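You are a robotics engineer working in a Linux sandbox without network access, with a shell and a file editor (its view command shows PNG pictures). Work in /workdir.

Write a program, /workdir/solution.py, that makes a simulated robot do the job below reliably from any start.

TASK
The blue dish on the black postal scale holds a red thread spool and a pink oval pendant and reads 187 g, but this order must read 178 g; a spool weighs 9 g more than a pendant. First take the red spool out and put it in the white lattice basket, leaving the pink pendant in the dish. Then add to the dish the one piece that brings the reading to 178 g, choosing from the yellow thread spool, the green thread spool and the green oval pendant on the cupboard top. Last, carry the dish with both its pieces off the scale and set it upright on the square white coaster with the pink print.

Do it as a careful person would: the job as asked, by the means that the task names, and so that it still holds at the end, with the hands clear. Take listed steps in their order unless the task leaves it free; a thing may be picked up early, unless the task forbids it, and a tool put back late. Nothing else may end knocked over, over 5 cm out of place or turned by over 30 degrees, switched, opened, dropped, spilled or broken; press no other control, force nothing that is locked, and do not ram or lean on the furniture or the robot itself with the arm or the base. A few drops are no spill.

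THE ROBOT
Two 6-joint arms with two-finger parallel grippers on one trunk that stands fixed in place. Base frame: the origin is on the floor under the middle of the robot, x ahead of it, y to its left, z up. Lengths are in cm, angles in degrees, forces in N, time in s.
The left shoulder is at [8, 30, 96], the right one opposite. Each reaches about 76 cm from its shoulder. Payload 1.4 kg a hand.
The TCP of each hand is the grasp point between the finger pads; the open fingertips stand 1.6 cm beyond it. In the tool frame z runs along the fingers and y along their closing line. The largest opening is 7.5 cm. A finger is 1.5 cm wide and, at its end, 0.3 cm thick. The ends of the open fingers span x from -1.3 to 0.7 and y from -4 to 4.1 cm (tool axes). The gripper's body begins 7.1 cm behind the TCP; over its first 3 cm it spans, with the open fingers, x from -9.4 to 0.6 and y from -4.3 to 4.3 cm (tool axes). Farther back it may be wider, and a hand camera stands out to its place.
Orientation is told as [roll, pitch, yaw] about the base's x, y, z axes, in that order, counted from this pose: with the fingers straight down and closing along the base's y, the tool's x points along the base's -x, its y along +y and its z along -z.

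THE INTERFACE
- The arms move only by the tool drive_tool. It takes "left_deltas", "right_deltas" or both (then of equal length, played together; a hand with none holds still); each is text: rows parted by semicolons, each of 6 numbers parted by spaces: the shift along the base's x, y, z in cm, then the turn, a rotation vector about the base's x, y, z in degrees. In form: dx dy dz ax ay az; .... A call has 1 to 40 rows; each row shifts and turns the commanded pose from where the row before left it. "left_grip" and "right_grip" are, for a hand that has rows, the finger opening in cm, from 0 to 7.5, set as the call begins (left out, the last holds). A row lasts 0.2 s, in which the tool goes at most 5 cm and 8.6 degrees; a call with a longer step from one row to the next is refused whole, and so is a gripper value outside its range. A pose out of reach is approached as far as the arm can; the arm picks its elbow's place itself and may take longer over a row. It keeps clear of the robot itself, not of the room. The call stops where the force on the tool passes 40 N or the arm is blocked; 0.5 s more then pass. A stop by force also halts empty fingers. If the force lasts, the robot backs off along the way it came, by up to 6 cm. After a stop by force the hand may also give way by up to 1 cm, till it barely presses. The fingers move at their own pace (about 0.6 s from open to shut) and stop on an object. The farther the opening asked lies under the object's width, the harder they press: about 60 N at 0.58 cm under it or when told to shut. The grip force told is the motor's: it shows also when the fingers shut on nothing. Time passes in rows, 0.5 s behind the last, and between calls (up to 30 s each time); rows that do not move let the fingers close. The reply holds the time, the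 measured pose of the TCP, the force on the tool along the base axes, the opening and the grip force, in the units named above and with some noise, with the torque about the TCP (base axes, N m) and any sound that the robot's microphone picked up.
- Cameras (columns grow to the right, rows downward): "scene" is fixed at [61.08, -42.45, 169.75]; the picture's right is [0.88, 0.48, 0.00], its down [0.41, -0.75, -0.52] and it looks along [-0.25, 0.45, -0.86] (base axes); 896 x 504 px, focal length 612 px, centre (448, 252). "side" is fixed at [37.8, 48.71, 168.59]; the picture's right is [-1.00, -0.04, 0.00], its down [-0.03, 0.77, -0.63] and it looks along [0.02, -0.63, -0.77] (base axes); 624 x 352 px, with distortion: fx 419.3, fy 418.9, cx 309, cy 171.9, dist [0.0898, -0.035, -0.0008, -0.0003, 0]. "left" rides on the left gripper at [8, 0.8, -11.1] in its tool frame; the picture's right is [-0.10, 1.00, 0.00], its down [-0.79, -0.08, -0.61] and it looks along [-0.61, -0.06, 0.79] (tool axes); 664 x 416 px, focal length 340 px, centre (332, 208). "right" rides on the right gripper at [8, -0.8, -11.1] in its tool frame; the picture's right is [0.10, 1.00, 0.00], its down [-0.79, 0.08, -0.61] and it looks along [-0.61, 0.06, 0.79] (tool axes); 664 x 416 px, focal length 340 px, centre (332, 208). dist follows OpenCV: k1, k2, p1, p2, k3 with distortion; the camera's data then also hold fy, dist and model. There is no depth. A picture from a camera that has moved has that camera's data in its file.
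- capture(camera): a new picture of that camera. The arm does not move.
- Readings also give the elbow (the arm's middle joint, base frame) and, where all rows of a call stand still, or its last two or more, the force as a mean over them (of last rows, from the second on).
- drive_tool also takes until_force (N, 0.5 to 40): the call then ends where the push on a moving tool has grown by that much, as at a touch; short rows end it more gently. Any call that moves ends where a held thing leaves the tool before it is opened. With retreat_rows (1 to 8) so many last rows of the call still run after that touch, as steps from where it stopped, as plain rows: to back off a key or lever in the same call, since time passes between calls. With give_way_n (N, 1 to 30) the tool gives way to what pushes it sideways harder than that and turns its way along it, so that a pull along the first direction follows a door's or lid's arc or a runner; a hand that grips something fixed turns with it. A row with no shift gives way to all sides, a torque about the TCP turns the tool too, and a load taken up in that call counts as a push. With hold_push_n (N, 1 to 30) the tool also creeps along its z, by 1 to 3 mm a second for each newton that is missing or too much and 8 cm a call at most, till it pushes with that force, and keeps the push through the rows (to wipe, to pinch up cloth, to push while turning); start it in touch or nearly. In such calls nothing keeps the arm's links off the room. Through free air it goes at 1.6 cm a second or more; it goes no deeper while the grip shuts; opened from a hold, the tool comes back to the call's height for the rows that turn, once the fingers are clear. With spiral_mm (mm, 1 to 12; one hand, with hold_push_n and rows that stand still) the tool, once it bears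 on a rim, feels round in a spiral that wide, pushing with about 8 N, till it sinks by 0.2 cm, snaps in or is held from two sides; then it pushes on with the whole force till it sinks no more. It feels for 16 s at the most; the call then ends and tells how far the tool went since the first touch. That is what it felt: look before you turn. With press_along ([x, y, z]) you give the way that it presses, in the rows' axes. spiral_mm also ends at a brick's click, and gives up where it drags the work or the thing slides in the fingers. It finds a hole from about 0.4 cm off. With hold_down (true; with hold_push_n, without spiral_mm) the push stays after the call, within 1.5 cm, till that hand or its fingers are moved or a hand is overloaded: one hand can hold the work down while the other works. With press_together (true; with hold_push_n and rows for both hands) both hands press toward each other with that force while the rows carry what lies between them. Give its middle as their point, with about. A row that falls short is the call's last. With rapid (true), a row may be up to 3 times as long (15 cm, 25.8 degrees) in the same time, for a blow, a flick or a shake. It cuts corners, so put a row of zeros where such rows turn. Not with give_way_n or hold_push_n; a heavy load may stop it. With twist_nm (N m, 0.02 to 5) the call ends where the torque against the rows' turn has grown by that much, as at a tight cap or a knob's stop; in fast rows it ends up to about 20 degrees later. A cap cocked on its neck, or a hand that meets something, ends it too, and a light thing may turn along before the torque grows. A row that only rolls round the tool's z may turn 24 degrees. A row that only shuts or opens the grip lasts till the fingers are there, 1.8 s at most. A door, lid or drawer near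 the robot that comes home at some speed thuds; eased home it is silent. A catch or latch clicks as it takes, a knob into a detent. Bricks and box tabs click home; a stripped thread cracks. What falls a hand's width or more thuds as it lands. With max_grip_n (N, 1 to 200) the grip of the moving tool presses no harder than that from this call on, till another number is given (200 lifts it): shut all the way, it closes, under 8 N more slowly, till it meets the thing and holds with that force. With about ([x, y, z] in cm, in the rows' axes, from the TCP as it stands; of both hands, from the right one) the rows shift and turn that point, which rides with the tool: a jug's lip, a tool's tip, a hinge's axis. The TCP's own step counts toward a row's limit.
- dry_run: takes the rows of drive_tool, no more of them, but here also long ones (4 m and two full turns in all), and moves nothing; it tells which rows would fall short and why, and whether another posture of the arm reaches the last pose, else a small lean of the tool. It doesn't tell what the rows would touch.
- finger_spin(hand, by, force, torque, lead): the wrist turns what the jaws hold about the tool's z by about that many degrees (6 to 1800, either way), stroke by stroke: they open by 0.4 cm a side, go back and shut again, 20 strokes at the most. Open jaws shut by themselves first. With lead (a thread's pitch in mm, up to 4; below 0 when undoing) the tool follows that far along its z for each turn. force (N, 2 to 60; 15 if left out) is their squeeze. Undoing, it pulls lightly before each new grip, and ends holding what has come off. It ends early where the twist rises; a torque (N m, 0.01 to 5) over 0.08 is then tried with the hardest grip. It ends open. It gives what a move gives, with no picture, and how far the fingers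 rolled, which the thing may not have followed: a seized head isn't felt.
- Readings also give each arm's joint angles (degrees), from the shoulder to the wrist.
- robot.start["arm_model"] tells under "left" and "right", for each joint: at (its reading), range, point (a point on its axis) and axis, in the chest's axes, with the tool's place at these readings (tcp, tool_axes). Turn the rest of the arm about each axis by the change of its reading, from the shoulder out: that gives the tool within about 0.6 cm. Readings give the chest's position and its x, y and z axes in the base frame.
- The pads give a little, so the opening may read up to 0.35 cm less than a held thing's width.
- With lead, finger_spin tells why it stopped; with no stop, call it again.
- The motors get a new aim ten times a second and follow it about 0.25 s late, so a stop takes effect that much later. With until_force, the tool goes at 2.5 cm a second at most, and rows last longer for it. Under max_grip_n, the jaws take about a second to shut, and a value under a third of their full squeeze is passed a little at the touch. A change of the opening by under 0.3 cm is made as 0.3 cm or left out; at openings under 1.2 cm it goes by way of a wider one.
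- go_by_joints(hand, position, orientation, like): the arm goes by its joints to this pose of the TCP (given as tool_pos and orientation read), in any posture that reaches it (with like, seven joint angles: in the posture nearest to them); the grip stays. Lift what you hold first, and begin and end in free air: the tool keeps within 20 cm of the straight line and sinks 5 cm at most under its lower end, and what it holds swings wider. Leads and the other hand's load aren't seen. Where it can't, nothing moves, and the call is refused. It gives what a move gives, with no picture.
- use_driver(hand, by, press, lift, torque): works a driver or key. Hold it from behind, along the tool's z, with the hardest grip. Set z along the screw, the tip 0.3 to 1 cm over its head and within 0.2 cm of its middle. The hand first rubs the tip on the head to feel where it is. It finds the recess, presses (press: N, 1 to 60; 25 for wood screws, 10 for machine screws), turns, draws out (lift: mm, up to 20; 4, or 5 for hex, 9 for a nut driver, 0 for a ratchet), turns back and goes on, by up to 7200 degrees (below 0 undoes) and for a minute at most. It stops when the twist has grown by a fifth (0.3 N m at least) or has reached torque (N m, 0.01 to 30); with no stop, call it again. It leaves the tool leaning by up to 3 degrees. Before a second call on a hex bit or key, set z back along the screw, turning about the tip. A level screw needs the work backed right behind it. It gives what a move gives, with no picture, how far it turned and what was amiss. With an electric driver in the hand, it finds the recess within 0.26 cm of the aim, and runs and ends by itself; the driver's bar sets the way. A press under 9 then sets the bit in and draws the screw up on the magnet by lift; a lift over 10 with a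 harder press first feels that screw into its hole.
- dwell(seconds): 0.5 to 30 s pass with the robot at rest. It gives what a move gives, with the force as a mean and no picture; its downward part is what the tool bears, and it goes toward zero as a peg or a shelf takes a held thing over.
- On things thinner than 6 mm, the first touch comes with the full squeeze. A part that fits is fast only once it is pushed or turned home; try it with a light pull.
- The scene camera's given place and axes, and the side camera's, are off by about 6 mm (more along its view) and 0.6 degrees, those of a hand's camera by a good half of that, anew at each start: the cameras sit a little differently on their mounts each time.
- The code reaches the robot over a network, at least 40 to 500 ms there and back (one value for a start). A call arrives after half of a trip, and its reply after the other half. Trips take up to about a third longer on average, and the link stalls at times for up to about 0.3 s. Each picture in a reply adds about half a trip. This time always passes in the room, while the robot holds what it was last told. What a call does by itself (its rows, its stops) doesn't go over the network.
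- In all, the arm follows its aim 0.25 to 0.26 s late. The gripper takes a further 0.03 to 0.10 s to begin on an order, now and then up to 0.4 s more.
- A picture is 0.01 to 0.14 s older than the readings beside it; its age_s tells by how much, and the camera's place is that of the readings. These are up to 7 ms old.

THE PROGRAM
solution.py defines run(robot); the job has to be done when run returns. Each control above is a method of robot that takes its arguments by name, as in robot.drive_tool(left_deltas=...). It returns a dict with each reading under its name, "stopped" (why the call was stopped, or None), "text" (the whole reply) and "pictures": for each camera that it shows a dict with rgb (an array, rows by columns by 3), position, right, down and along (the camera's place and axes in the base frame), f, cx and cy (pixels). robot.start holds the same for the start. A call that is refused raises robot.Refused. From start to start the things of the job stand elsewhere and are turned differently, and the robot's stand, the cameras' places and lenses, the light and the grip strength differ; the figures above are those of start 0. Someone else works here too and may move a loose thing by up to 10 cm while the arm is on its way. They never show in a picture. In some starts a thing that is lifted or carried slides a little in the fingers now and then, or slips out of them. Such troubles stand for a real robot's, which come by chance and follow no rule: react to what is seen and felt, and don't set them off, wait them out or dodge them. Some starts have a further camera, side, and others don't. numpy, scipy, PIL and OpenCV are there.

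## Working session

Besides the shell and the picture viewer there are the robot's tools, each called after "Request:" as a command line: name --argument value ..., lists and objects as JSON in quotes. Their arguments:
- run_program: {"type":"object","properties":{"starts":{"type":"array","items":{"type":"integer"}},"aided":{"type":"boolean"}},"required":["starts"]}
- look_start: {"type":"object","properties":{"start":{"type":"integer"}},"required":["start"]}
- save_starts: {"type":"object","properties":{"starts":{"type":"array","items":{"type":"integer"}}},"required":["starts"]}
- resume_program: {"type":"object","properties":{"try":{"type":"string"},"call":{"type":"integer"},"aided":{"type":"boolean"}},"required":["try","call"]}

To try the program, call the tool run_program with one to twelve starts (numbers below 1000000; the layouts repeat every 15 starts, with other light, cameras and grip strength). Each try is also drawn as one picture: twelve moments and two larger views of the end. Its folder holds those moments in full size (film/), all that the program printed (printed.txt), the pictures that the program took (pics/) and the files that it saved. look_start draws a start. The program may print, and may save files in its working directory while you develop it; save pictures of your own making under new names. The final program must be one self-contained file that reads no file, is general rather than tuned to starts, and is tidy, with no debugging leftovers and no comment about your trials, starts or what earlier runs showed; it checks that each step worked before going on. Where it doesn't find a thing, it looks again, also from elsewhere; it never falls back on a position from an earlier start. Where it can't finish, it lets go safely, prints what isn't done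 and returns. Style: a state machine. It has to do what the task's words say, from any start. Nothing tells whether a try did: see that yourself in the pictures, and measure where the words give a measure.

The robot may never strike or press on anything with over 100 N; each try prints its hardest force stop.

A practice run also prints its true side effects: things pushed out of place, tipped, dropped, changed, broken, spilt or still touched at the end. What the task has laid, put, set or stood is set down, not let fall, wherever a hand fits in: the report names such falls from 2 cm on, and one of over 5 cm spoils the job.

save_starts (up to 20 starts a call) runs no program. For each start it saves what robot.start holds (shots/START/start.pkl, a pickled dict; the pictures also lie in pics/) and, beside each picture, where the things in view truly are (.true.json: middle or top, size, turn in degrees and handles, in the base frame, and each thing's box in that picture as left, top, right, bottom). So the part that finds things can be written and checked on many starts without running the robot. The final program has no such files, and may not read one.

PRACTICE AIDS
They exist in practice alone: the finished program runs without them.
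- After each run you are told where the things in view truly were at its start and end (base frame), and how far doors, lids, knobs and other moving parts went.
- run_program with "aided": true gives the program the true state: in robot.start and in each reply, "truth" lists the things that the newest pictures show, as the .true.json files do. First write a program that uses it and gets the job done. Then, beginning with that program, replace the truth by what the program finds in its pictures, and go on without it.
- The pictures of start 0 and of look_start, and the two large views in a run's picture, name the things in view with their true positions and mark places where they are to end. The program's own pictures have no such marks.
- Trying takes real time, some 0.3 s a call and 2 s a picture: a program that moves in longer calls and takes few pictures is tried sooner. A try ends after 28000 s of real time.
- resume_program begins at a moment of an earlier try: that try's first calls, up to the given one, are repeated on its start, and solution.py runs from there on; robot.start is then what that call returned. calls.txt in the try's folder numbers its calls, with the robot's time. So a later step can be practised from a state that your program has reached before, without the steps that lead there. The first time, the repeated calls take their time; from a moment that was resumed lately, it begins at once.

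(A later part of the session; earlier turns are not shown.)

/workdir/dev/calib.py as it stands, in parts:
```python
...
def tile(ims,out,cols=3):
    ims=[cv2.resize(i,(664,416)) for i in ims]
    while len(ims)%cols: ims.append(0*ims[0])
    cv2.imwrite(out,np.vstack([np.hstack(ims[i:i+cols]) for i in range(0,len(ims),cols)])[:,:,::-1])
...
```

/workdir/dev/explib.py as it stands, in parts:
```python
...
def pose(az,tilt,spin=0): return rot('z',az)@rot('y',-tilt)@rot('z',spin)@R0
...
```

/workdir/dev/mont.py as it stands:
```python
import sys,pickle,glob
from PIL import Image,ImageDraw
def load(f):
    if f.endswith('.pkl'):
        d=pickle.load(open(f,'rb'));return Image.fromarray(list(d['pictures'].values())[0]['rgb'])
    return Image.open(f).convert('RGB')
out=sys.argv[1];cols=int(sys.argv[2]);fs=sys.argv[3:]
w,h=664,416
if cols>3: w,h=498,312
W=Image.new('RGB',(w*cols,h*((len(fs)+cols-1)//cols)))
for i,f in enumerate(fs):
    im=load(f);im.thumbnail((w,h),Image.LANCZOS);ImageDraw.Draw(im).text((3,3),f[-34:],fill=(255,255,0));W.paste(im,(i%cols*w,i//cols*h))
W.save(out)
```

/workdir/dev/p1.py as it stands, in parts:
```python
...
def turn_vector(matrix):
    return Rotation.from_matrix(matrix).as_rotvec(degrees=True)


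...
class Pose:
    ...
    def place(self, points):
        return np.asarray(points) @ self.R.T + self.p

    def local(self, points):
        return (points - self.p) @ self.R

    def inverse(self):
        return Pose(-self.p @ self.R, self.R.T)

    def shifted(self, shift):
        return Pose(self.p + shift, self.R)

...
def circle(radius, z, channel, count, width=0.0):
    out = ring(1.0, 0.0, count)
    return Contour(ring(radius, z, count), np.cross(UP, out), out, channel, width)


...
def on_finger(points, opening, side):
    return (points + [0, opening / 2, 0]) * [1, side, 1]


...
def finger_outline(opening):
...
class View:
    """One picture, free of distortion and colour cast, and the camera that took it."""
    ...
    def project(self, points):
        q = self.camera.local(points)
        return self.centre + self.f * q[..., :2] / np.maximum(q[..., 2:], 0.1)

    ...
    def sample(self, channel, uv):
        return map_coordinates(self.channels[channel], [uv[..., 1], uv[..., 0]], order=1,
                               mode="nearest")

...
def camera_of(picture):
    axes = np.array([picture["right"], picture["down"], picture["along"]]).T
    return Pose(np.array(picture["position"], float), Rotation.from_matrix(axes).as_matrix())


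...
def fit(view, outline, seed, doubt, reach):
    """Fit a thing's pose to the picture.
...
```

View /workdir/start0/pics/000_scene.png

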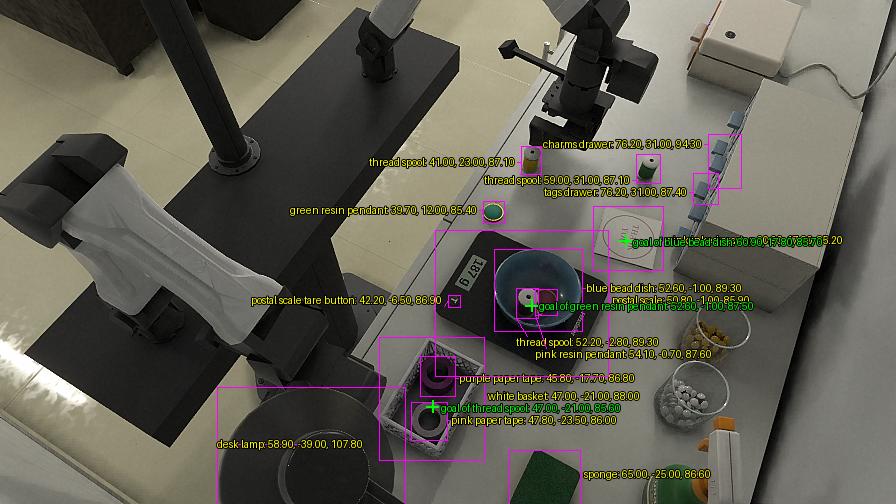

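```bash
cd /workdir; cat solution.py; ls runs/002_start0 runs/003_start0; python -c "
import pickle,json
st=pickle.load(open('shots/0/start.pkl','rb'))
print(st.keys()); print(json.dumps(st['arm_model']['left']))
print(json.dumps(json.load(open('shots/0/pics/000_scene.true.json')))[:5000])
"
```

```text
import pickle, numpy as np
from scipy.spatial.transform import Rotation as Rot
R0=np.diag([-1.,1,-1])
def rot(a,d): return Rot.from_euler(a,d,degrees=True).as_matrix()
def pose(az,tilt,spin=0): return rot('z',az)@rot('y',-tilt)@rot('z',spin)@R0
BASE={'left':np.array([6.,30]),'right':np.array([6.,-30])}
class H:
    def __init__(s,robot,side):
        s.r=robot;s.side=side;s.read(robot.start);s.cp=s.p.copy();s.cR=s.R.copy();s.log=[]
    def read(s,d):
        s.d=d;s.p=np.array(d[s.side+'_tool_pos']);s.R=Rot.from_euler('xyz',d[s.side+'_orientation'],degrees=True).as_matrix()@R0
    def go(s,p,R=None,step=2.5,grip=None,hold=0,**kw):
        R=s.cR if R is None else R
        dp=np.array(p)-s.cp; rv=Rot.from_matrix(R@s.cR.T).as_rotvec(degrees=True)
        n=int(max(1,np.ceil(np.linalg.norm(dp)/step),np.ceil(np.linalg.norm(rv)/6)))
        rows=[' '.join('%.4f'%v for v in np.r_[dp,rv]/n)]*n+['0 0 0 0 0 0']*hold
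        if grip is not None: kw[s.side+'_grip']=grip
        d=s.r.drive_tool(**{s.side+'_deltas':';'.join(rows)},**kw)
        s.cp=np.array(p,float);s.cR=R;s.read(d)
        print(s.side,'t',d['clock'],'cmd',s.cp.round(2),'err',(s.p-s.cp).round(2),Rot.from_matrix(s.R@R.T).as_rotvec(degrees=True).round(1),'F',d[s.side+'_force'],'w',d[s.side+'_grip_width'],d[s.side+'_grasp_force'],d['stopped'],list(d.get('pictures',{})))
        return d
    def polar(s,az,r,z,tilt,spin=0,**kw):
        return s.go(np.r_[BASE[s.side]+r*np.array([np.cos(np.radians(az)),np.sin(np.radians(az))]),z],pose(az,tilt,spin),**kw)
    def aim(s,xy):
        v=np.array(xy[:2])-BASE[s.side];return np.degrees(np.arctan2(v[1],v[0])),np.linalg.norm(v)
N=[0]
def snap(robot,cam,tag=''):
    d=robot.capture(camera=cam)
    pickle.dump(d,open('cap%03d_%s%s.pkl'%(N[0],cam,tag),'wb'));N[0]+=1
    return d
def thing(d,name,near=None):
    c=[t for t in d['truth'] if t['name']==name] if isinstance(d['truth'],list) else [t for t in d['truth']['things'] if t['name']==name]
    if near is not None: c.sort(key=lambda t:np.linalg.norm(np.array(t['centre'])[:2]-near[:2]))
    return c[0]
def run(robot):
    st=robot.start
    L,R=H(robot,'left'),H(robot,'right')
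    dish=np.array(thing(st,'blue bead dish')['centre'])
    R.go([26,-30,90])
    R.polar(25,24,96,5)
    L.go(L.cp+[0,0,10])
    az,r=R.aim(dish)
    R.polar(az,r-16,98,50)
    R.polar(az,r-14,90.5,50,hold=2);snap(robot,'right')
    R.polar(az,r-18,90.5,50,hold=2);snap(robot,'right')
    R.polar(az,r-16,100,50)
    R.polar(45,36,101,50)
    L.go([42,6,98],pose(-45,10),hold=2);snap(robot,'right')
    L.go([42,6,98],pose(-45,10),grip=0,hold=5);snap(robot,'right');snap(robot,'left')
    L.go([42,6,98],pose(-45,10),grip=3,hold=5);snap(robot,'left')
    d=L.go([41,5,96],pose(45,0),grip=7.5,hold=2);snap(robot,'right');print(d['text'])
    L.go([41,5,96],pose(45,0),grip=3,hold=4);snap(robot,'right');snap(robot,'scene')
    d=L.go([41,5,96],pose(-45,0),grip=3,hold=0);print(d['text'])
    R.polar(25,22,98,5)
    L.polar(-33,50,100,20,90)
    d=L.polar(-33,50,100,20,0);print(d['text'])
    d=L.go(L.cp,hold=3);print(d['text'])
    d=robot.dry_run(left_deltas='30 0 0 0 0 0');print(d)
runs/002_start0:
calls.txt
cap000_right.pkl
cap001_right.pkl
cap002_right.pkl
cap003_right.pkl
cap004_right.pkl
cap005_right.pkl
cap006_scene.pkl
cap007_left.pkl
cap008_left.pkl
cap009_left.pkl
cap010_left.pkl
cap011_left.pkl
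cap012_left.pkl
cap013_left.pkl
cap014_scene.pkl
cap015_left.pkl
cap016_left.pkl
cap017_scene.pkl
film
film.png
pics
printed.txt
solution.py

runs/003_start0:
calls.txt
cap000_right.pkl
cap001_right.pkl
cap002_right.pkl
cap003_right.pkl
cap004_left.pkl
cap005_left.pkl
cap006_right.pkl
cap007_right.pkl
cap008_scene.pkl
film
film.png
pics
printed.txt
solution.py
dict_keys(['stopped', 'text', 'clock', 'left_tool_pos', 'left_orientation', 'left_force', 'left_moment', 'left_grip_width', 'left_grasp_force', 'left_joint angles', 'left_elbow', 'right_tool_pos', 'right_orientation', 'right_force', 'right_moment', 'right_grip_width', 'right_grasp_force', 'right_joint angles', 'right_elbow', 'chest position', 'chest axes', 'pictures', 'arm_model'])
{"at": [0.15, 26.64, 0.0, 93.0, 59.89, 90.51, -0.28], "range": [[-148.0, 173.0], [-88.0, 118.0], [0.0, 0.0], [2.0, 175.0], [-88.0, 88.0], [2.0, 178.0], [-118.0, 118.0]], "point": [[6.0, 30.0, -4.09], [8.0, 29.99, 0.0], [8.0, 29.99, 0.0], [19.84, 29.96, 23.6], [44.1, 29.89, 16.7], [48.11, 29.89, 9.33], [44.19, 29.93, 5.77]], "axis": [[0.0, 0.0, -1.0], [0.0027, 1.0, 0.0], [0.0, 0.0, 0.0], [0.0027, 1.0, 0.0], [0.0027, 1.0, 0.0], [1.0, -0.0027, 0.0083], [-0.0083, -0.0089, 0.9999]], "slides": [false, false, false, false, false, false, false], "tcp": [39.9, 30.08, -7.37], "tool_axes": [[-0.9999, 0.0077, -0.0082], [0.0076, 0.9999, 0.009], [0.0083, 0.0089, -0.9999]]}
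{"time_s": 0.0, "things": [{"name": "thread spool", "centre": [52.2, -2.8, 89.3], "size": [2.8, 2.8, 4.3], "yaw": -94.0, "tilt": 0, "foot_top_z": [87.2, 91.5], "box": [516, 288, 538, 318]}, {"name": "white basket", "centre": [47.0, -21.0, 88.0], "size": [12.5, 8.5, 6.0], "yaw": -90.0, "tilt": 0, "foot_top_z": [85.0, 91.0], "box": [379, 337, 484, 460]}, {"name": "green resin pendant", "centre": [39.7, 12.0, 85.4], "size": [4.5, 3.4, 0.9], "yaw": 100.0, "tilt": 0, "foot_top_z": [84.9, 85.8], "box": [483, 201, 504, 223]}, {"name": "blue bead dish", "centre": [52.6, -1.0, 89.3], "size": [12.4, 12.1, 5.1], "yaw": -90.0, "tilt": 0, "foot_top_z": [86.8, 91.9], "box": [494, 249, 582, 331]}, {"name": "pink inked coaster", "centre": [60.9, 17.8, 85.2], "size": [9.5, 9.5, 0.4], "yaw": -80.0, "tilt": 0, "foot_top_z": [85.0, 85.4], "box": [593, 206, 663, 270]}, {"name": "thread spool", "centre": [41.0, 23.0, 87.1], "size": [2.8, 2.8, 4.3], "yaw": -90.0, "tilt": 0, "foot_top_z": [85.0, 89.3], "box": [521, 146, 541, 174]}, {"name": "pink paper tape", "centre": [47.8, -23.5, 86.0], "size": [4.8, 4.8, 1.5], "yaw": -141.0, "tilt": 0, "foot_top_z": [85.3, 86.8], "box": [411, 402, 447, 440]}, {"name": "thread spool", "centre": [59.0, 31.0, 87.1], "size": [2.8, 2.8, 4.3], "yaw": -90.0, "tilt": 0, "foot_top_z": [85.0, 89.3], "box": [636, 154, 660, 183]}, {"name": "purple paper tape", "centre": [45.8, -17.7, 86.8], "size": [4.8, 4.8, 3.0], "yaw": -141.0, "tilt": 0, "foot_top_z": [85.3, 88.3], "box": [420, 356, 455, 396]}, {"name": "postal scale tare button", "centre": [42.2, -6.5, 86.9], "handles": [[42.2, -6.5, 87.1]], "moves": "slides", "axis": [0.0, 0.0, -1.0], "now": -0.0, "shut_open": [0.0, 0.2], "box": [448, 295, 460, 307]}, {"name": "postal scale", "centre": [50.8, -1.0, 85.9], "size":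 [17.0, 22.0, 1.8], "yaw": -90.0, "tilt": 0, "foot_top_z": [85.0, 86.8], "box": [435, 230, 608, 376]}, {"name": "pink resin pendant", "centre": [54.1, -0.7, 87.6], "size": [4.5, 3.4, 0.9], "yaw": -87.0, "tilt": 0, "foot_top_z": [87.1, 88.0], "box": [535, 289, 557, 315]}, {"name": "sponge", "centre": [65.0, -25.0, 86.6], "corners": [[68.0, -29.5, 85.3], [68.0, -20.5, 85.3], [62.0, -20.5, 85.3], [62.0, -29.5, 87.9]], "top_z": 88.2, "box": [509, 450, 580, 504]}, {"name": "desk lamp", "centre": [58.9, -39.0, 107.8], "size": [17.0, 37.4, 45.6], "yaw": -90.0, "tilt": 0, "foot_top_z": [85.0, 130.6], "box": [217, 387, 405, 504]}, {"name": "tags drawer", "centre": [76.2, 31.0, 87.4], "handles": [[68.0, 31.0, 87.1]], "moves": "slides", "axis": [-1.0, 0.0, 0.0], "now": 0.0, "shut_open": [0.0, 11.0], "box": [693, 173, 718, 204]}, {"name": "charms drawer", "centre": [76.2, 31.0, 94.3], "handles": [[68.0, 31.0, 94.0]], "moves": "slides", "axis": [-1.0, 0.0, 0.0], "now": 0.0, "shut_open": [0.0, 11.0], "box": [708, 134, 741, 188]}]}
```

```bash
cd /workdir; python dev/mont.py pics/a.png 3 runs/002_start0/cap00[0-5]_right.pkl runs/003_start0/cap00[01]_right.pkl runs/002_start0/cap007_left.pkl; python dev/mont.py pics/b.png 3 runs/002_start0/cap00[89]_left.pkl runs/002_start0/cap01[012356]_left.pkl runs/003_start0/cap005_left.pkl; cat runs/002_start0/printed.txt | cut -c1-200
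```

```text
<class 'list'> [{'name': 'thread spool', 'centre': [52.2, -2.8, 89.3], 'size': [2.8, 2.8, 4.3], 'yaw': -94.0, 'tilt': 0, 'foot_top_z': [87.2, 91.5]}, {'name': 'white basket', 'centre': [47.0, -21.0, 8
right t 0.8 cmd [ 30.65 -29.79  88.47] err [0.   0.02 0.  ] [0. 0. 0.] F [-0.9, 1.3, -0.5] w 7.49 0.1 None []
clock: 0.8
left_tool_pos: [39.9, 30.05, 88.63]
left_orientation: [0.5, -0.5, -0.5]
left_force: [-0.1, -0.6, 0.1]
left_mean force: [-0.24, -0.47, -0.15]
left_moment: [0.03, 0.01, 0.02]
left_grip_width: 7.49
left_grasp_force: 0.0
left_joint angles: [0.2, 26.6, 0.0, 93.0, 59.9, 90.5, -0.3]
left_elbow: [19.79, 30.0, 119.58]
right_tool_pos: [30.65, -29.77, 88.47]
right_orientation: [0.3, -0.3, 0.6]
right_force: [-0.9, 1.3, -0.5]
right_mean force: [-0.34, -0.06, -0.23]
right_moment: [0.02, -0.01, -0.02]
right_grip_width: 7.49
right_grasp_force: 0.1
right_joint angles: [0.4, 7.9, 0.0, 118.3, 53.5, 89.7, -0.3]
right_elbow: [11.61, -29.98, 122.19]
right joints allow a turn about the tool's z of: [120.0, -120.0]
chest position: [-0.0, 0.01, 96.0]
chest axes: [[1.0, 0.0, 0.0], [0.0, 1.0, 0.0], [0.0, 0.0, 1.0]]
right t 1.6 cmd [ 30.65 -29.79  88.47] err [0.   0.02 0.  ] [0. 0. 0.] F [-0.7, 0.5, 0.2] w 7.49 0.2 None []
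right t 2.3 cmd [ 30.65 -29.79  88.47] err [0.   0.02 0.  ] [0. 0. 0.] F [-0.2, -0.2, 0.9] w 7.49 0.0 None []
right t 3.3 cmd [ 26. -30.  90.] err [ 0.12  0.03 -0.05] [0. 0. 0.] F [4.6, 1.2, -1.4] w 7.49 0.1 None []
right t 4.8 cmd [ 28.19 -20.86  96.  ] err [-0.12 -0.14  0.  ] [ 0.3  0.1 -0.5] F [0.5, -0.8, 0.6] w 7.49 0.0 None []
right t 6.2 cmd [ 35.28 -23.57 100.  ] err [-0.25 -0.03  0.18] [ 0.  -0.2  0.4] F [-6.9, -1.5, -3.5] w 7.49 0.1 None []
taken
right t 7.4 cmd [ 41.14 -22.29 100.  ] err [-0.2  -0.01  0.23] [-0.1  0.4  0.2] F [-6.9, -1.7, -3.4] w 7.49 0.0 None []
right t 8.7 cmd [ 43.09 -21.86  97.  ] err [ 0.04  0.03 -0.16] [-0.   0.6 -0. ] F [6.0, 1.7, 2.2] w 7.49 0.0 None []
right t 10.9 cmd [ 44.11  -6.28 104.  ] err [ 0.08 -0.06  0.37] [ 0.4 -0.5 -0.5] F [-8.3, -5.6, -5.6] w 7.49 0.0 None []
right t 12.2 cmd [47.51 -4.17 98.  ] err [ 0.1  -0.22 -0.38] [-0.5  0.7 -0.3] F [6.3, 4.9, 4.2] w 7.49 0.0 None []
right t 13.2 cmd [50.05 -2.59 96.  ] err [ 0.02 -0.1   0.34] [ 0.1 -0.4 -0.2] F [-8.3, -5.9, -1.9] w 7.49 0.1 None []
right t 15.2 cmd [ 40.71  -8.4  104.  ] err [ 0.23 -0.11 -0.21] [ 0.1 -0.3 -0. ] F [2.5, 1.7, 1.1] w 7.49 0.0 None []
right t 17.3 cmd [ 28.27 -21.05  98.  ] err [ 0.05  0.3  -0.08] [ 0.  -0.1  0.2] F [4.6, 2.9, 1.5] w 7.49 0.1 None []
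left t 18.7 cmd [39.9  30.07 98.63] err [-0.12  0.07 -0.6 ] [0.  0.8 0. ] F [-2.5, 0.5, -3.6] w 7.49 0.1 None []
left t 20.6 cmd [37.05 13.41 98.  ] err [-0.25 -0.06  0.22] [-0.2 -0.1  0.2] F [-8.8, 4.7, -3.5] w 7.49 0.0 None []
left t 21.9 cmd [39.7 12.  92. ] err [-0.08 -0.08  0.55] [-0.3 -0.4  0.2] F [-3.5, 1.4, 0.6] w 7.49 0.0 None []
left t 23.5 cmd [36.17 13.88 93.  ] err [ 0.06 -0.05 -0.12] [0.3 0.3 0.2] F [5.1, -3.0, 2.2] w 7.49 0.0 None []
left t 25.6 cmd [ 49.19  20.4  100.  ] err [-0.21 -0.12  0.14] [ 0.1 -0.5 -0.6] F [-10.1, 2.3, -4.6] w 7.49 0.2 None []
left t 27.6 cmd [ 44.27   4.54 104.  ] err [ 1.21 -0.66  0.5 ] [-2.2 -3.2  0.3] F [-8.3, 6.1, -6.5] w 7.49 0.1 None []
left t 31.4 cmd [ 47.6    2.32 100.  ] err [-0.09 -0.12 -0.62] [ 0.5  0.7 -0.4] F [9.6, -5.9, 4.0] w 7.49 0.0 None []
left t 32.5 cmd [46.77  2.88 96.  ] err [-0.22 -0.17 -0.79] [ 0.6  0.7 -0.3] F [6.7, -3.8, 2.7] w 7.49 0.0 None []
left t 33.6 cmd [ 47.6    2.32 100.  ] err [-0.26  0.07 -0.12] [-0.1 -0.4 -0.3] F [-9.9, 4.5, -5.2] w 7.49 0.1 None []
left t 36.8 cmd [ 47.6    2.32 100.  ] err [ 2.2  -1.33 -0.34] [-9.  -0.8 17.2] F [0.9, -1.2, -2.7] w 7.49 0.2 None []
left t 40.5 cmd [ 47.6    2.32 100.  ] err [-0.14  0.1  -0.85] [-4.8  4.4 17.6] F [10.3, -8.1, 5.2] w 7.49 0.0 None []
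left t 41.5 cmd [46.77  2.88 96.  ] err [-0.18  0.06 -0.6 ] [-4.9  4.3 17.5] F [9.0, -7.5, 2.3] w 7.49 0.1 None []
```

View /workdir/pics/a.png

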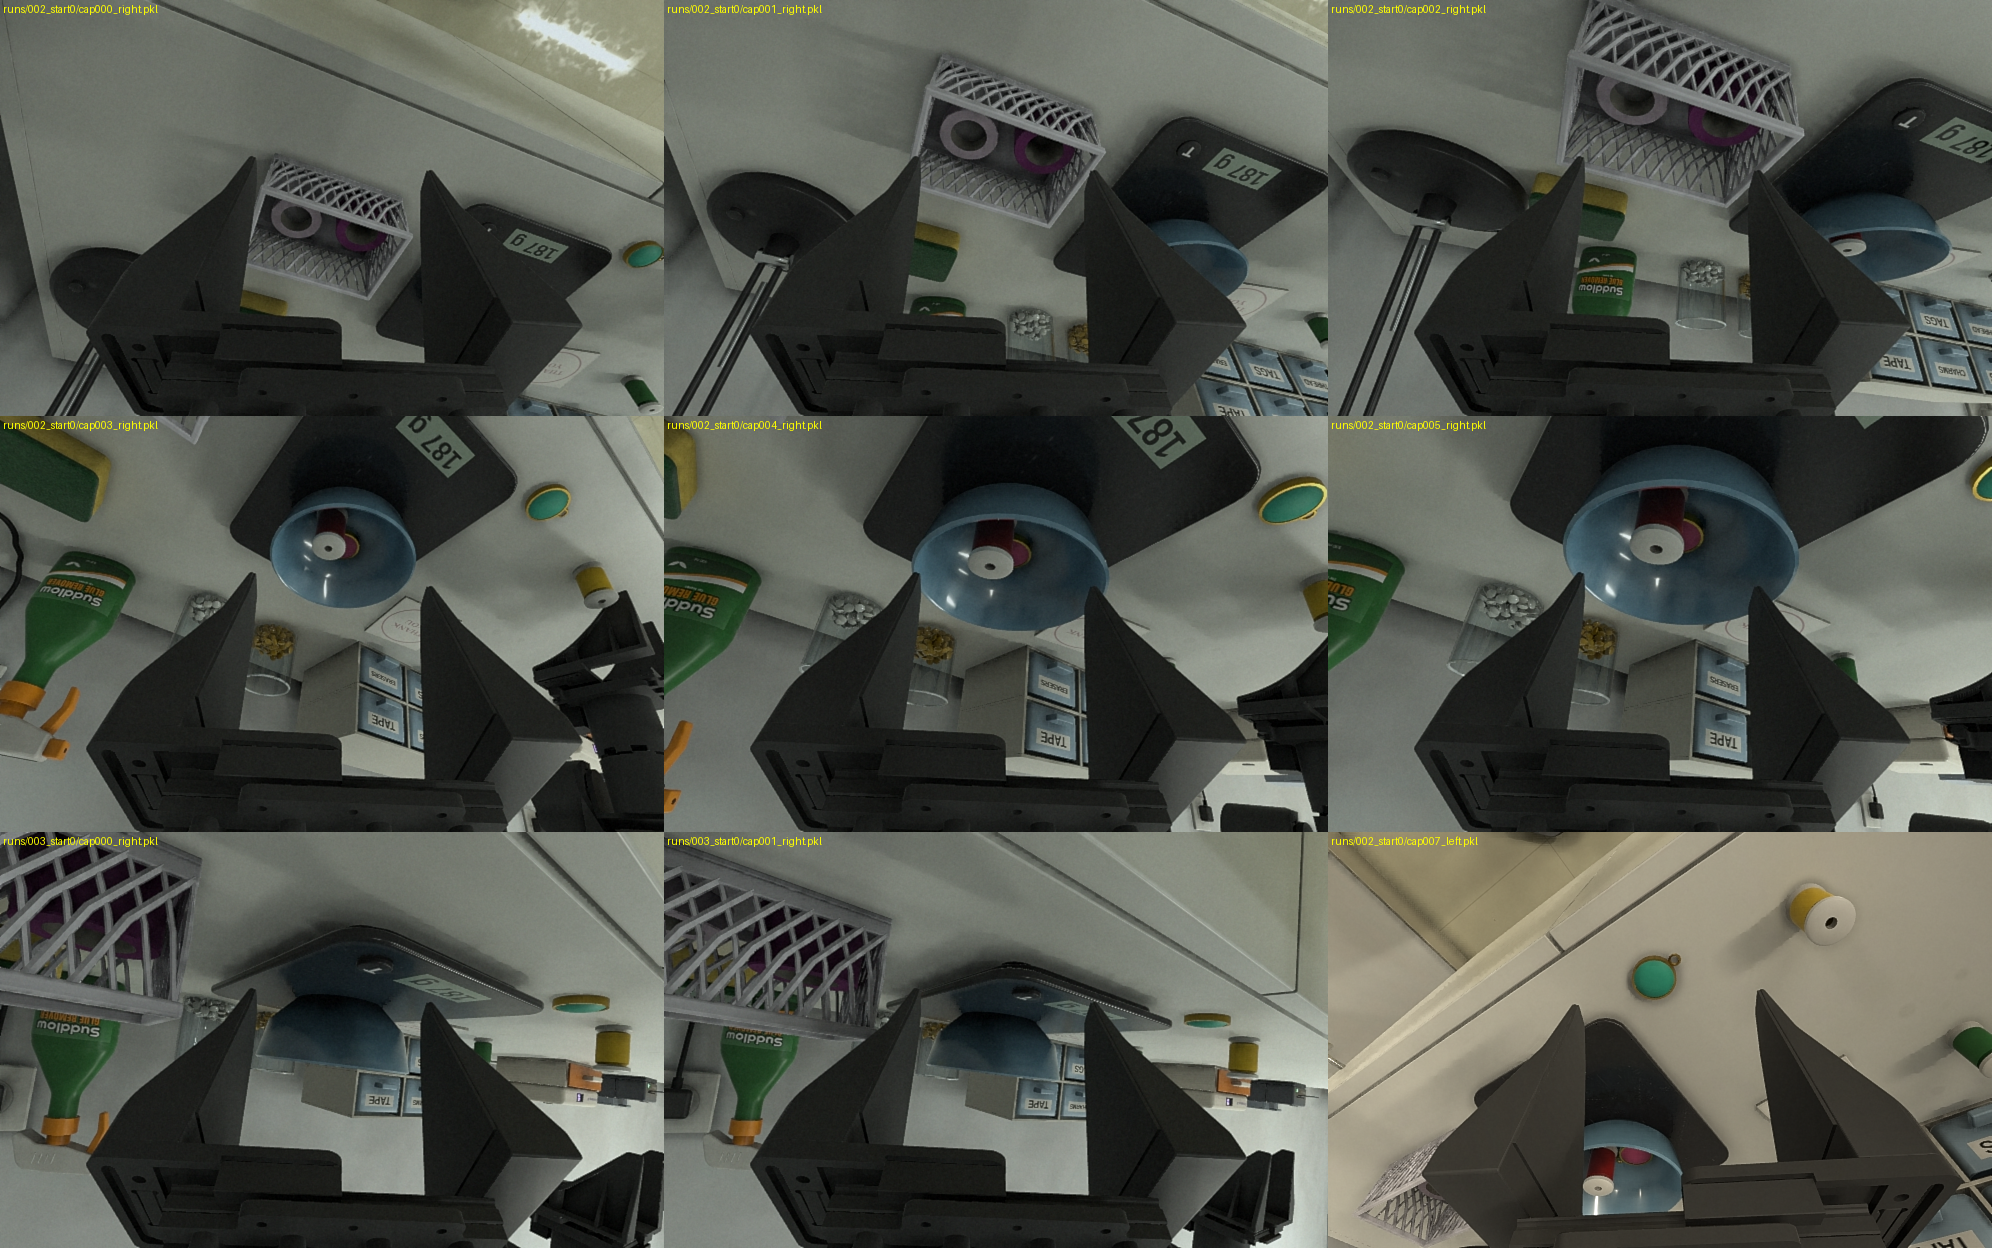

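View /workdir/pics/b.png

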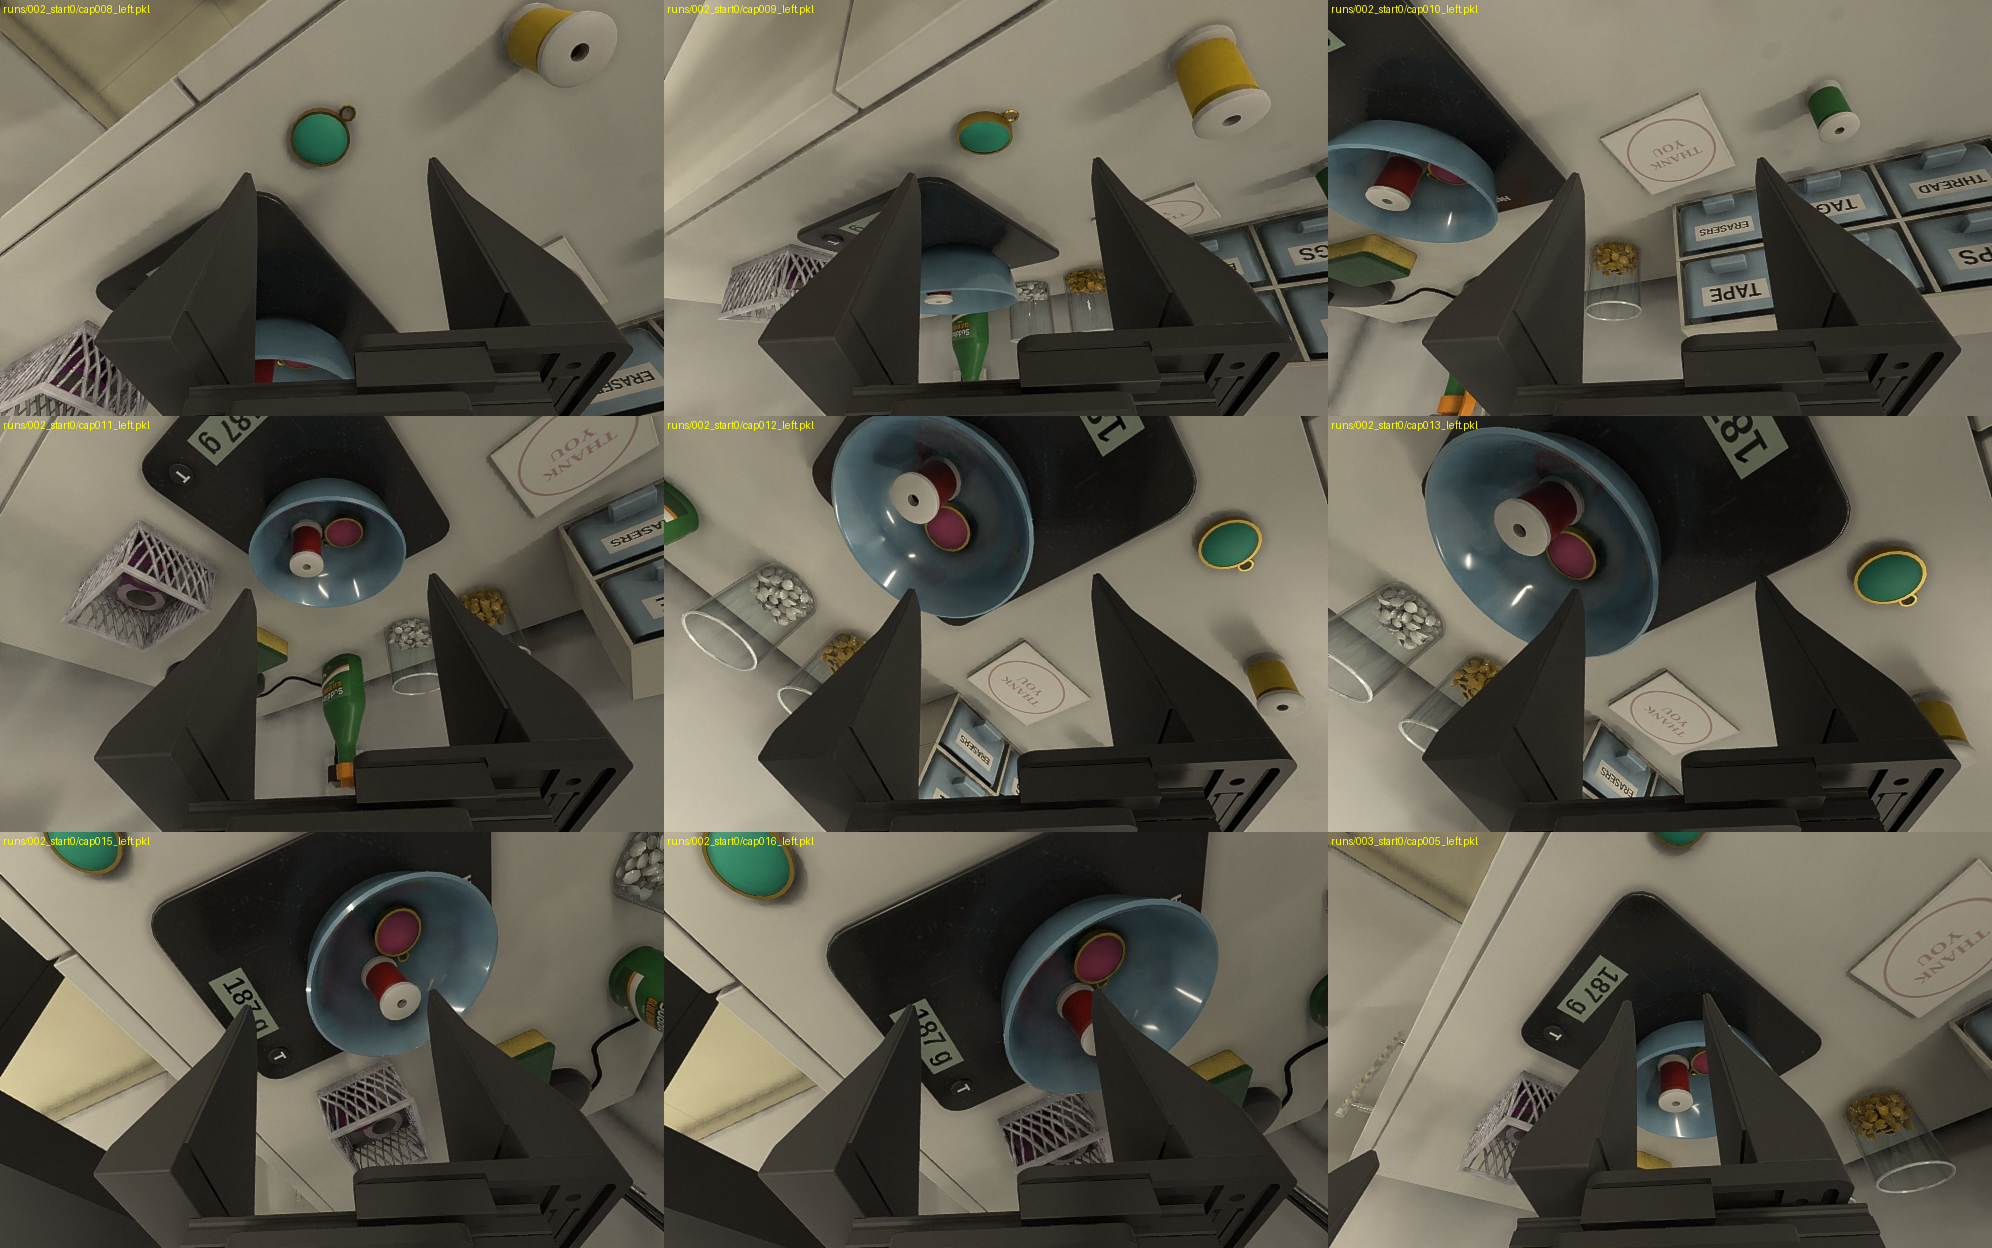

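```bash
cd /workdir; cat > dev/t_mount.py <<'E'
import sys,os,json,pickle,glob;sys.path.insert(0,'dev')
from p1 import *
from calib import tile
np.set_printoptions(precision=2,suppress=True,linewidth=220)
FD=np.diag([-1.,1,-1])
def tool_of(st,side): return Pose(np.array(st[side+'_tool_pos']),Rotation.from_euler('xyz',st[side+'_orientation'],degrees=True).as_matrix()@FD)
def draw(im,v,cs,pose,col=(255,255,0)):
    for c in cs:
        for u in v.project(pose.place(c.points)):
            if abs(u).max()<3000: cv2.circle(im,tuple((u*16).astype(int).tolist()),12,col,-1,cv2.LINE_AA,4)
def cal(pic,told,op):
    tool=camera_of(pic)@told.inverse();v=View(pic)
    f=fit(v,lambda e:finger_outline(op),tool,[.35]*3+[.35]*3,.9)
    if not f: return None,None
    im=pic['rgb'].copy();draw(im,v,finger_outline(op),f.pose)
    return (tool.local(f.pose.p),tool.R.T@turn_vector(f.pose.R@tool.R.T),round(f.share,2)),im
if __name__=='__main__':
    st=pickle.load(open('shots/0/start.pkl','rb'))
    told={s:tool_of(st,s).inverse()@camera_of(st['pictures'][s]) for s in('left','right')}
    for f in sorted(glob.glob('runs/002*/cap*t.pkl'))+['runs/003_start0/cap005_left.pkl']:
        side,pic=list(pickle.load(open(f,'rb'))['pictures'].items())[0]
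        print(f[-16:],cal(pic,told[side],3 if '003_' in f[:10] else 7.5)[0])
    ims=[]
    for s in sorted(int(x) for x in os.listdir('shots')):
        st=pickle.load(open(f'shots/{s}/start.pkl','rb'));o=[]
        for side in('left','right'):
            r,im=cal(st['pictures'][side],tool_of(st,side).inverse()@camera_of(st['pictures'][side]),7.5);o.append(r)
            if im is not None and s<3: ims.append(im)
        print(s,*o)
    tile(ims,'pics/a.png')
E
python dev/t_mount.py
```

```text
cap000_right.pkl (array([-0.03,  0.44,  0.23]), array([ 0.09, -0.02, -0.04]), np.float64(0.66))
cap001_right.pkl (array([-0.05,  0.43,  0.34]), array([ 0.32,  0.01, -0.12]), np.float64(0.54))
cap002_right.pkl (array([-0.44,  0.19,  0.45]), array([-0.31, -0.15,  0.19]), np.float64(0.29))
cap003_right.pkl (array([-0.02,  0.44,  0.25]), array([ 0.25, -0.21, -0.13]), np.float64(0.79))
cap004_right.pkl (array([-0.03,  0.44,  0.26]), array([ 0.18, -0.19, -0.19]), np.float64(0.76))
cap005_right.pkl (array([-0.05,  0.43,  0.32]), array([ 0.29, -0.09, -0.07]), np.float64(0.68))
/cap007_left.pkl (array([ 0.12,  0.32, -0.2 ]), array([-0.22,  0.2 , -0.01]), np.float64(0.55))
/cap008_left.pkl (array([ 0.12,  0.32, -0.2 ]), array([-0.19,  0.2 , -0.  ]), np.float64(0.49))
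/cap009_left.pkl (array([ 0.17,  0.3 , -0.36]), array([-0.08,  0.08, -0.1 ]), np.float64(0.62))
/cap010_left.pkl (array([ 0.18,  0.31, -0.4 ]), array([-0.09, -0.01,  0.02]), np.float64(0.69))
/cap011_left.pkl (array([ 0.13,  0.32, -0.23]), array([-0.14,  0.14,  0.02]), np.float64(0.66))
/cap012_left.pkl (array([ 0.18,  0.32, -0.42]), array([-0.11, -0.12,  0.03]), np.float64(0.81))
/cap013_left.pkl (array([ 0.18,  0.32, -0.43]), array([-0.1 , -0.1 , -0.02]), np.float64(0.82))
/cap015_left.pkl (array([ 0.13,  0.32, -0.24]), array([-0.21,  0.07,  0.03]), np.float64(0.6))
/cap016_left.pkl (array([ 0.19,  0.32, -0.43]), array([-0.13, -0.14,  0.05]), np.float64(0.72))
/cap005_left.pkl (array([ 0.27,  0.31, -0.49]), array([ 0.07, -0.09, -0.08]), np.float64(0.41))
0 (array([ 0.18,  0.31, -0.39]), array([-0.09,  0.  ,  0.  ]), np.float64(0.82)) (array([-0.01,  0.44,  0.23]), array([ 0.24, -0.21, -0.11]), np.float64(0.84))
1 (array([ 0.13,  0.08, -0.36]), array([-0.,  0., -0.]), np.float64(0.85)) (array([0.11, 0.25, 0.  ]), array([ 0.04, -0.08, -0.02]), np.float64(0.86))
2 (array([-0.29, -0.2 ,  0.1 ]), array([ 0.25, -0.15, -0.14]), np.float64(0.85)) (array([-0.04, -0.27, -0.1 ]), array([ 0.06, -0.08,  0.02]), np.float64(0.81))
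3 (array([-0.11,  0.02, -0.31]), array([-0.05,  0.07, -0.  ]), np.float64(0.84)) (array([-0.21,  0.12, -0.13]), array([-0.33,  0.04,  0.18]), np.float64(0.85))
4 (array([0.06, 0.24, 0.21]), array([ 0.2 ,  0.26, -0.15]), np.float64(0.82)) (array([0.02, 0.24, 0.24]), array([-0.1 ,  0.07,  0.05]), np.float64(0.85))
5 (array([ 0.55, -0.1 , -0.45]), array([-0.09, -0.04,  0.04]), np.float64(0.78)) (array([ 0.19, -0.06,  0.13]), array([ 0.04,  0.09, -0.02]), np.float64(0.84))
6 (array([-0.18,  0.18,  0.08]), array([ 0.2 ,  0.02, -0.13]), np.float64(0.76)) (array([-0.08,  0.22, -0.06]), array([-0.38,  0.  ,  0.19]), np.float64(0.86))
7 (array([ 0.17,  0.05, -0.54]), array([ 0.16, -0.09, -0.08]), np.float64(0.76)) (array([ 0.11, -0.08, -0.48]), array([ 0.16, -0.19, -0.05]), np.float64(0.85))
9 (array([-0.26, -0.34, -0.01]), array([ 0.06,  0.08, -0.04]), np.float64(0.85)) (array([0.14, 0.68, 0.04]), array([ 0.2 ,  0.08, -0.13]), np.float64(0.81))
10 (array([-0.24, -0.16,  0.06]), array([ 0.03, -0.09, -0.03]), np.float64(0.81)) (array([ 0.53, -0.18, -0.43]), array([-0.08, -0.1 ,  0.08]), np.float64(0.88))
11 (array([ 0.29, -0.27, -0.26]), array([ 0.16, -0.08, -0.09]), np.float64(0.8)) (array([-0.23,  0.21,  0.47]), array([ 0.26, -0.23, -0.09]), np.float64(0.85))
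12 (array([ 0.4 , -0.28,  0.25]), array([-0.22, -0.01,  0.09]), np.float64(0.84)) (array([-0.24, -0.24,  0.07]), array([-0.15, -0.27,  0.06]), np.float64(0.84))
13 (array([-0.25,  0.18, -0.05]), array([-0.21, -0.01,  0.06]), np.float64(0.78)) (array([ 0.05,  0.04, -0.3 ]), array([-0.06, -0.03,  0.05]), np.float64(0.82))
14 (array([-0.25,  0.1 ,  0.28]), array([-0.27, -0.06,  0.14]), np.float64(0.85)) (array([-0.19,  0.17, -0.32]), array([-0.23, -0.11,  0.13]), np.float64(0.81))
15 (array([ 0.04, -0.08, -0.4 ]), array([-0.07,  0.05, -0.  ]), np.float64(0.78)) (array([ 0.01,  0.25, -0.44]), array([0.01, 0.19, 0.02]), np.float64(0.84))
16 (array([ 0.02, -0.36, -0.53]), array([ 0.02,  0.01, -0.03]), np.float64(0.76)) (array([0.02, 0.13, 0.36]), array([-0.1 , -0.16,  0.05]), np.float64(0.88))
17 (array([-0.14,  0.09, -0.04]), array([-0.16, -0.11,  0.02]), np.float64(0.86)) (array([ 0.16, -0.02, -0.16]), array([ 0.13,  0.19, -0.05]), np.float64(0.8))
18 (array([-0.35, -0.34,  0.15]), array([ 0.26, -0.24, -0.13]), np.float64(0.82)) (array([ 0.84, -0.23, -0.72]), array([ 0.03, -0.06,  0.02]), np.float64(0.74))
19 (array([0.23, 0.26, 0.02]), array([-0.09, -0.06,  0.03]), np.float64(0.84)) (array([ 0.33, -0.31, -0.45]), array([ 0.11,  0.14, -0.02]), np.float64(0.82))
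```

View /workdir/pics/a.png

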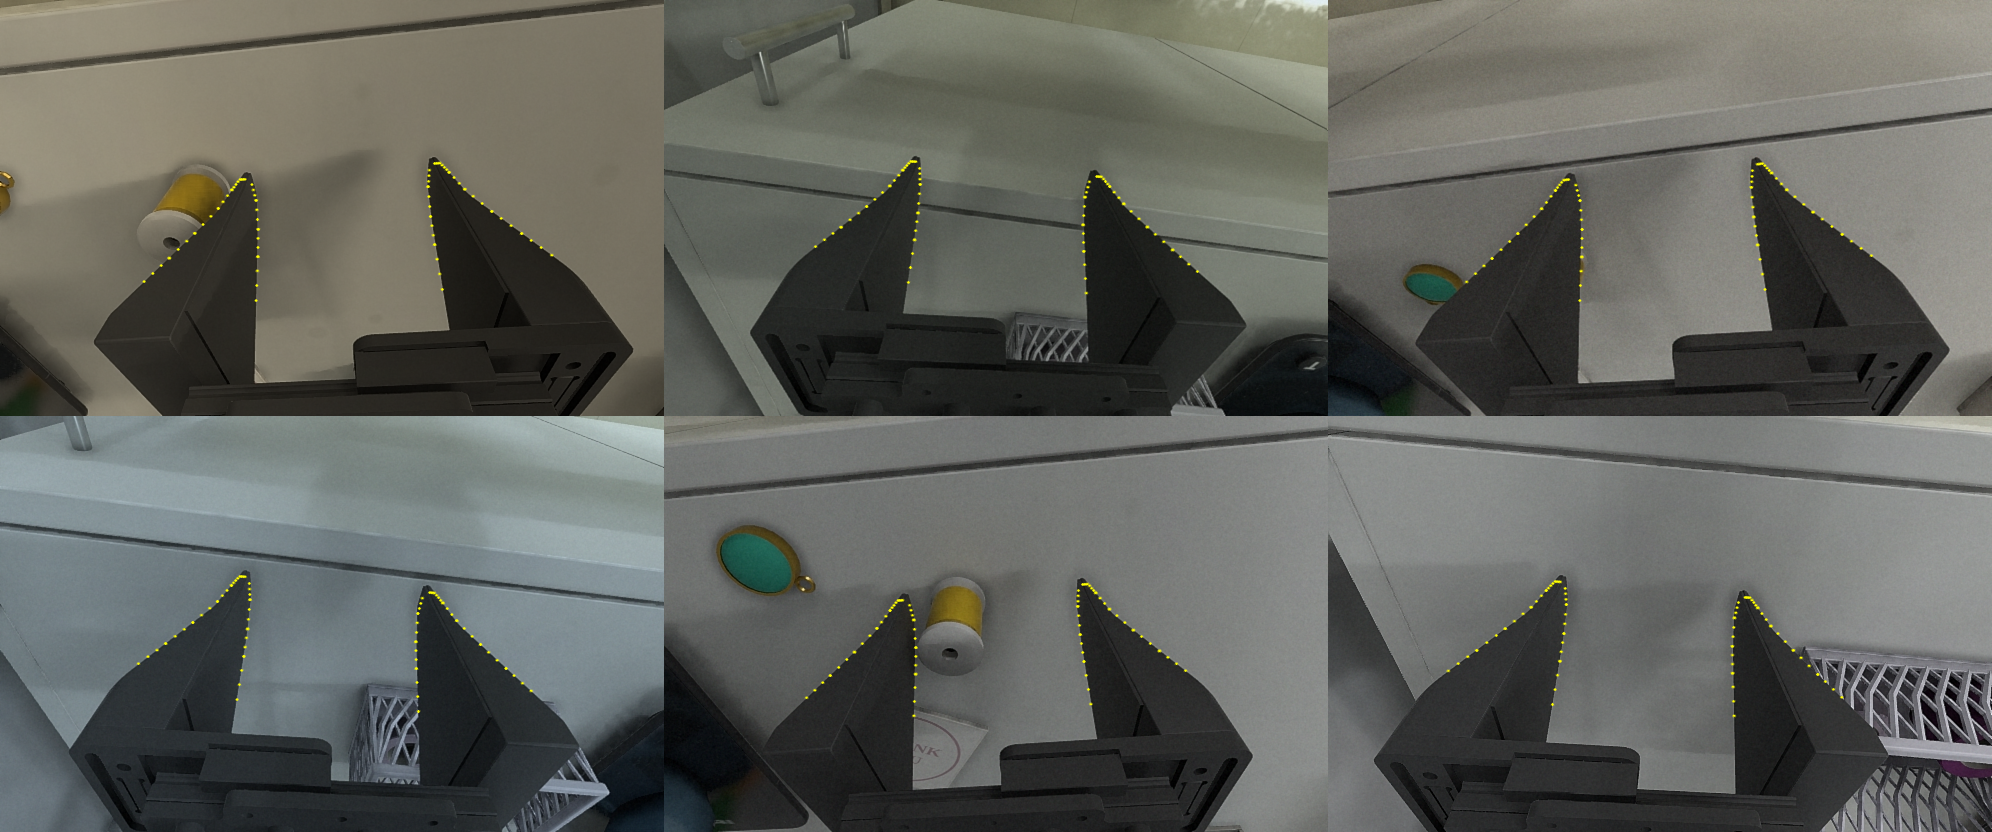

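```bash
cd /workdir; cat > dev/t_mount2.py <<'E'
import sys;sys.path.insert(0,'dev')
from t_mount import *
L=[]
for s in sorted(int(x) for x in os.listdir('shots')):
    st=pickle.load(open(f'shots/{s}/start.pkl','rb'))
    for side in('left','right'):
        v=View(st['pictures'][side]);tool=tool_of(st,side)
        f=fit(v,lambda e:finger_outline(7.5),tool,[.35]*6,.9);L.append((v,tool,tool.inverse()@f.pose,f.share))
off=np.array([l[2].p for l in L]);m=off.mean(0);print('mean',m,'sd',off.std(0),'share',np.mean([l[3] for l in L]),np.min([l[3] for l in L]))
def img(P):
    o=[]
    for v,tool,d,_ in L:
        for sd in(-1,1):
            o.append(v.sample('dark',v.project((tool@d.shifted(-m)).place(on_finger(P,7.5,sd))))*-1)
    return np.median(o,axis=0)
z=np.arange(2,-5,-.02);y=np.arange(-1,3,.02);x=np.arange(1.5,-5,-.02)
A=img(np.stack(np.broadcast_arrays(0.7,y[None],z[:,None]),-1));B=img(np.stack(np.broadcast_arrays(x[None],0.,z[:,None]),-1))
th=.62
print('tip',[(round(y[j],2),round(z[np.argmax(A[:,j]<th)],2)) for j in range(45,70,3)])
print('outer',[(round(z[i],2),round(y[np.nonzero(A[i]<th)[0].max()],2)) for i in list(range(40,100,5))+list(range(100,340,20)) if (A[i]<th).any()])
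print('inner',[(round(x[j],2),round(z[np.argmax(B[:,j]<th)],2)) for j in range(30,280,12)])
cv2.imwrite('pics/a.png',cv2.resize(np.hstack([A,B])*220,None,fx=2,fy=2))
E
python dev/t_mount2.py | sed 's/np.float64//g'
```

```text
mean [ 0.04  0.02 -0.11] sd [0.26 0.24 0.29] share 0.8243421052631579 0.7375
tip [((-0.1), (1.1)), ((-0.04), (1.22)), ((0.02), (1.24)), ((0.08), (1.3)), ((0.14), (1.32)), ((0.2), (1.26)), ((0.26), (1.04)), ((0.32), (0.74)), ((0.38), (0.42))]
outer [((1.2), (0.22)), ((1.1), (0.24)), ((1.0), (0.26)), ((0.9), (0.28)), ((0.8), (0.3)), ((0.7), (0.32)), ((0.6), (0.34)), ((0.5), (0.36)), ((0.4), (0.38)), ((0.3), (0.4)), ((0.2), (0.42)), ((0.1), (0.42)), ((-0.0), (0.44)), ((-0.4), (0.52)), ((-0.8), (0.58)), ((-1.2), (0.66)), ((-1.6), (0.8)), ((-2.0), (0.96)), ((-2.4), (1.14)), ((-2.8), (1.3)), ((-3.2), (1.46)), ((-3.6), (1.64)), ((-4.0), (1.8)), ((-4.4), (1.96))]
inner [((0.9), (0.96)), ((0.66), (1.28)), ((0.42), (1.44)), ((0.18), (1.46)), ((-0.06), (1.46)), ((-0.3), (1.46)), ((-0.54), (1.38)), ((-0.78), (1.14)), ((-1.02), (0.88)), ((-1.26), (0.62)), ((-1.5), (0.36)), ((-1.74), (0.04)), ((-1.98), (-0.32)), ((-2.22), (-0.7)), ((-2.46), (-1.06)), ((-2.7), (-1.44)), ((-2.94), (-1.82)), ((-3.18), (-2.2)), ((-3.42), (-2.6)), ((-3.66), (-2.94)), ((-3.9), (-3.22))][ WARN:0@3.990] global loadsave.cpp:1063 imwrite_ Unsupported depth image for selected encoder is fallbacked to CV_8U.
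```

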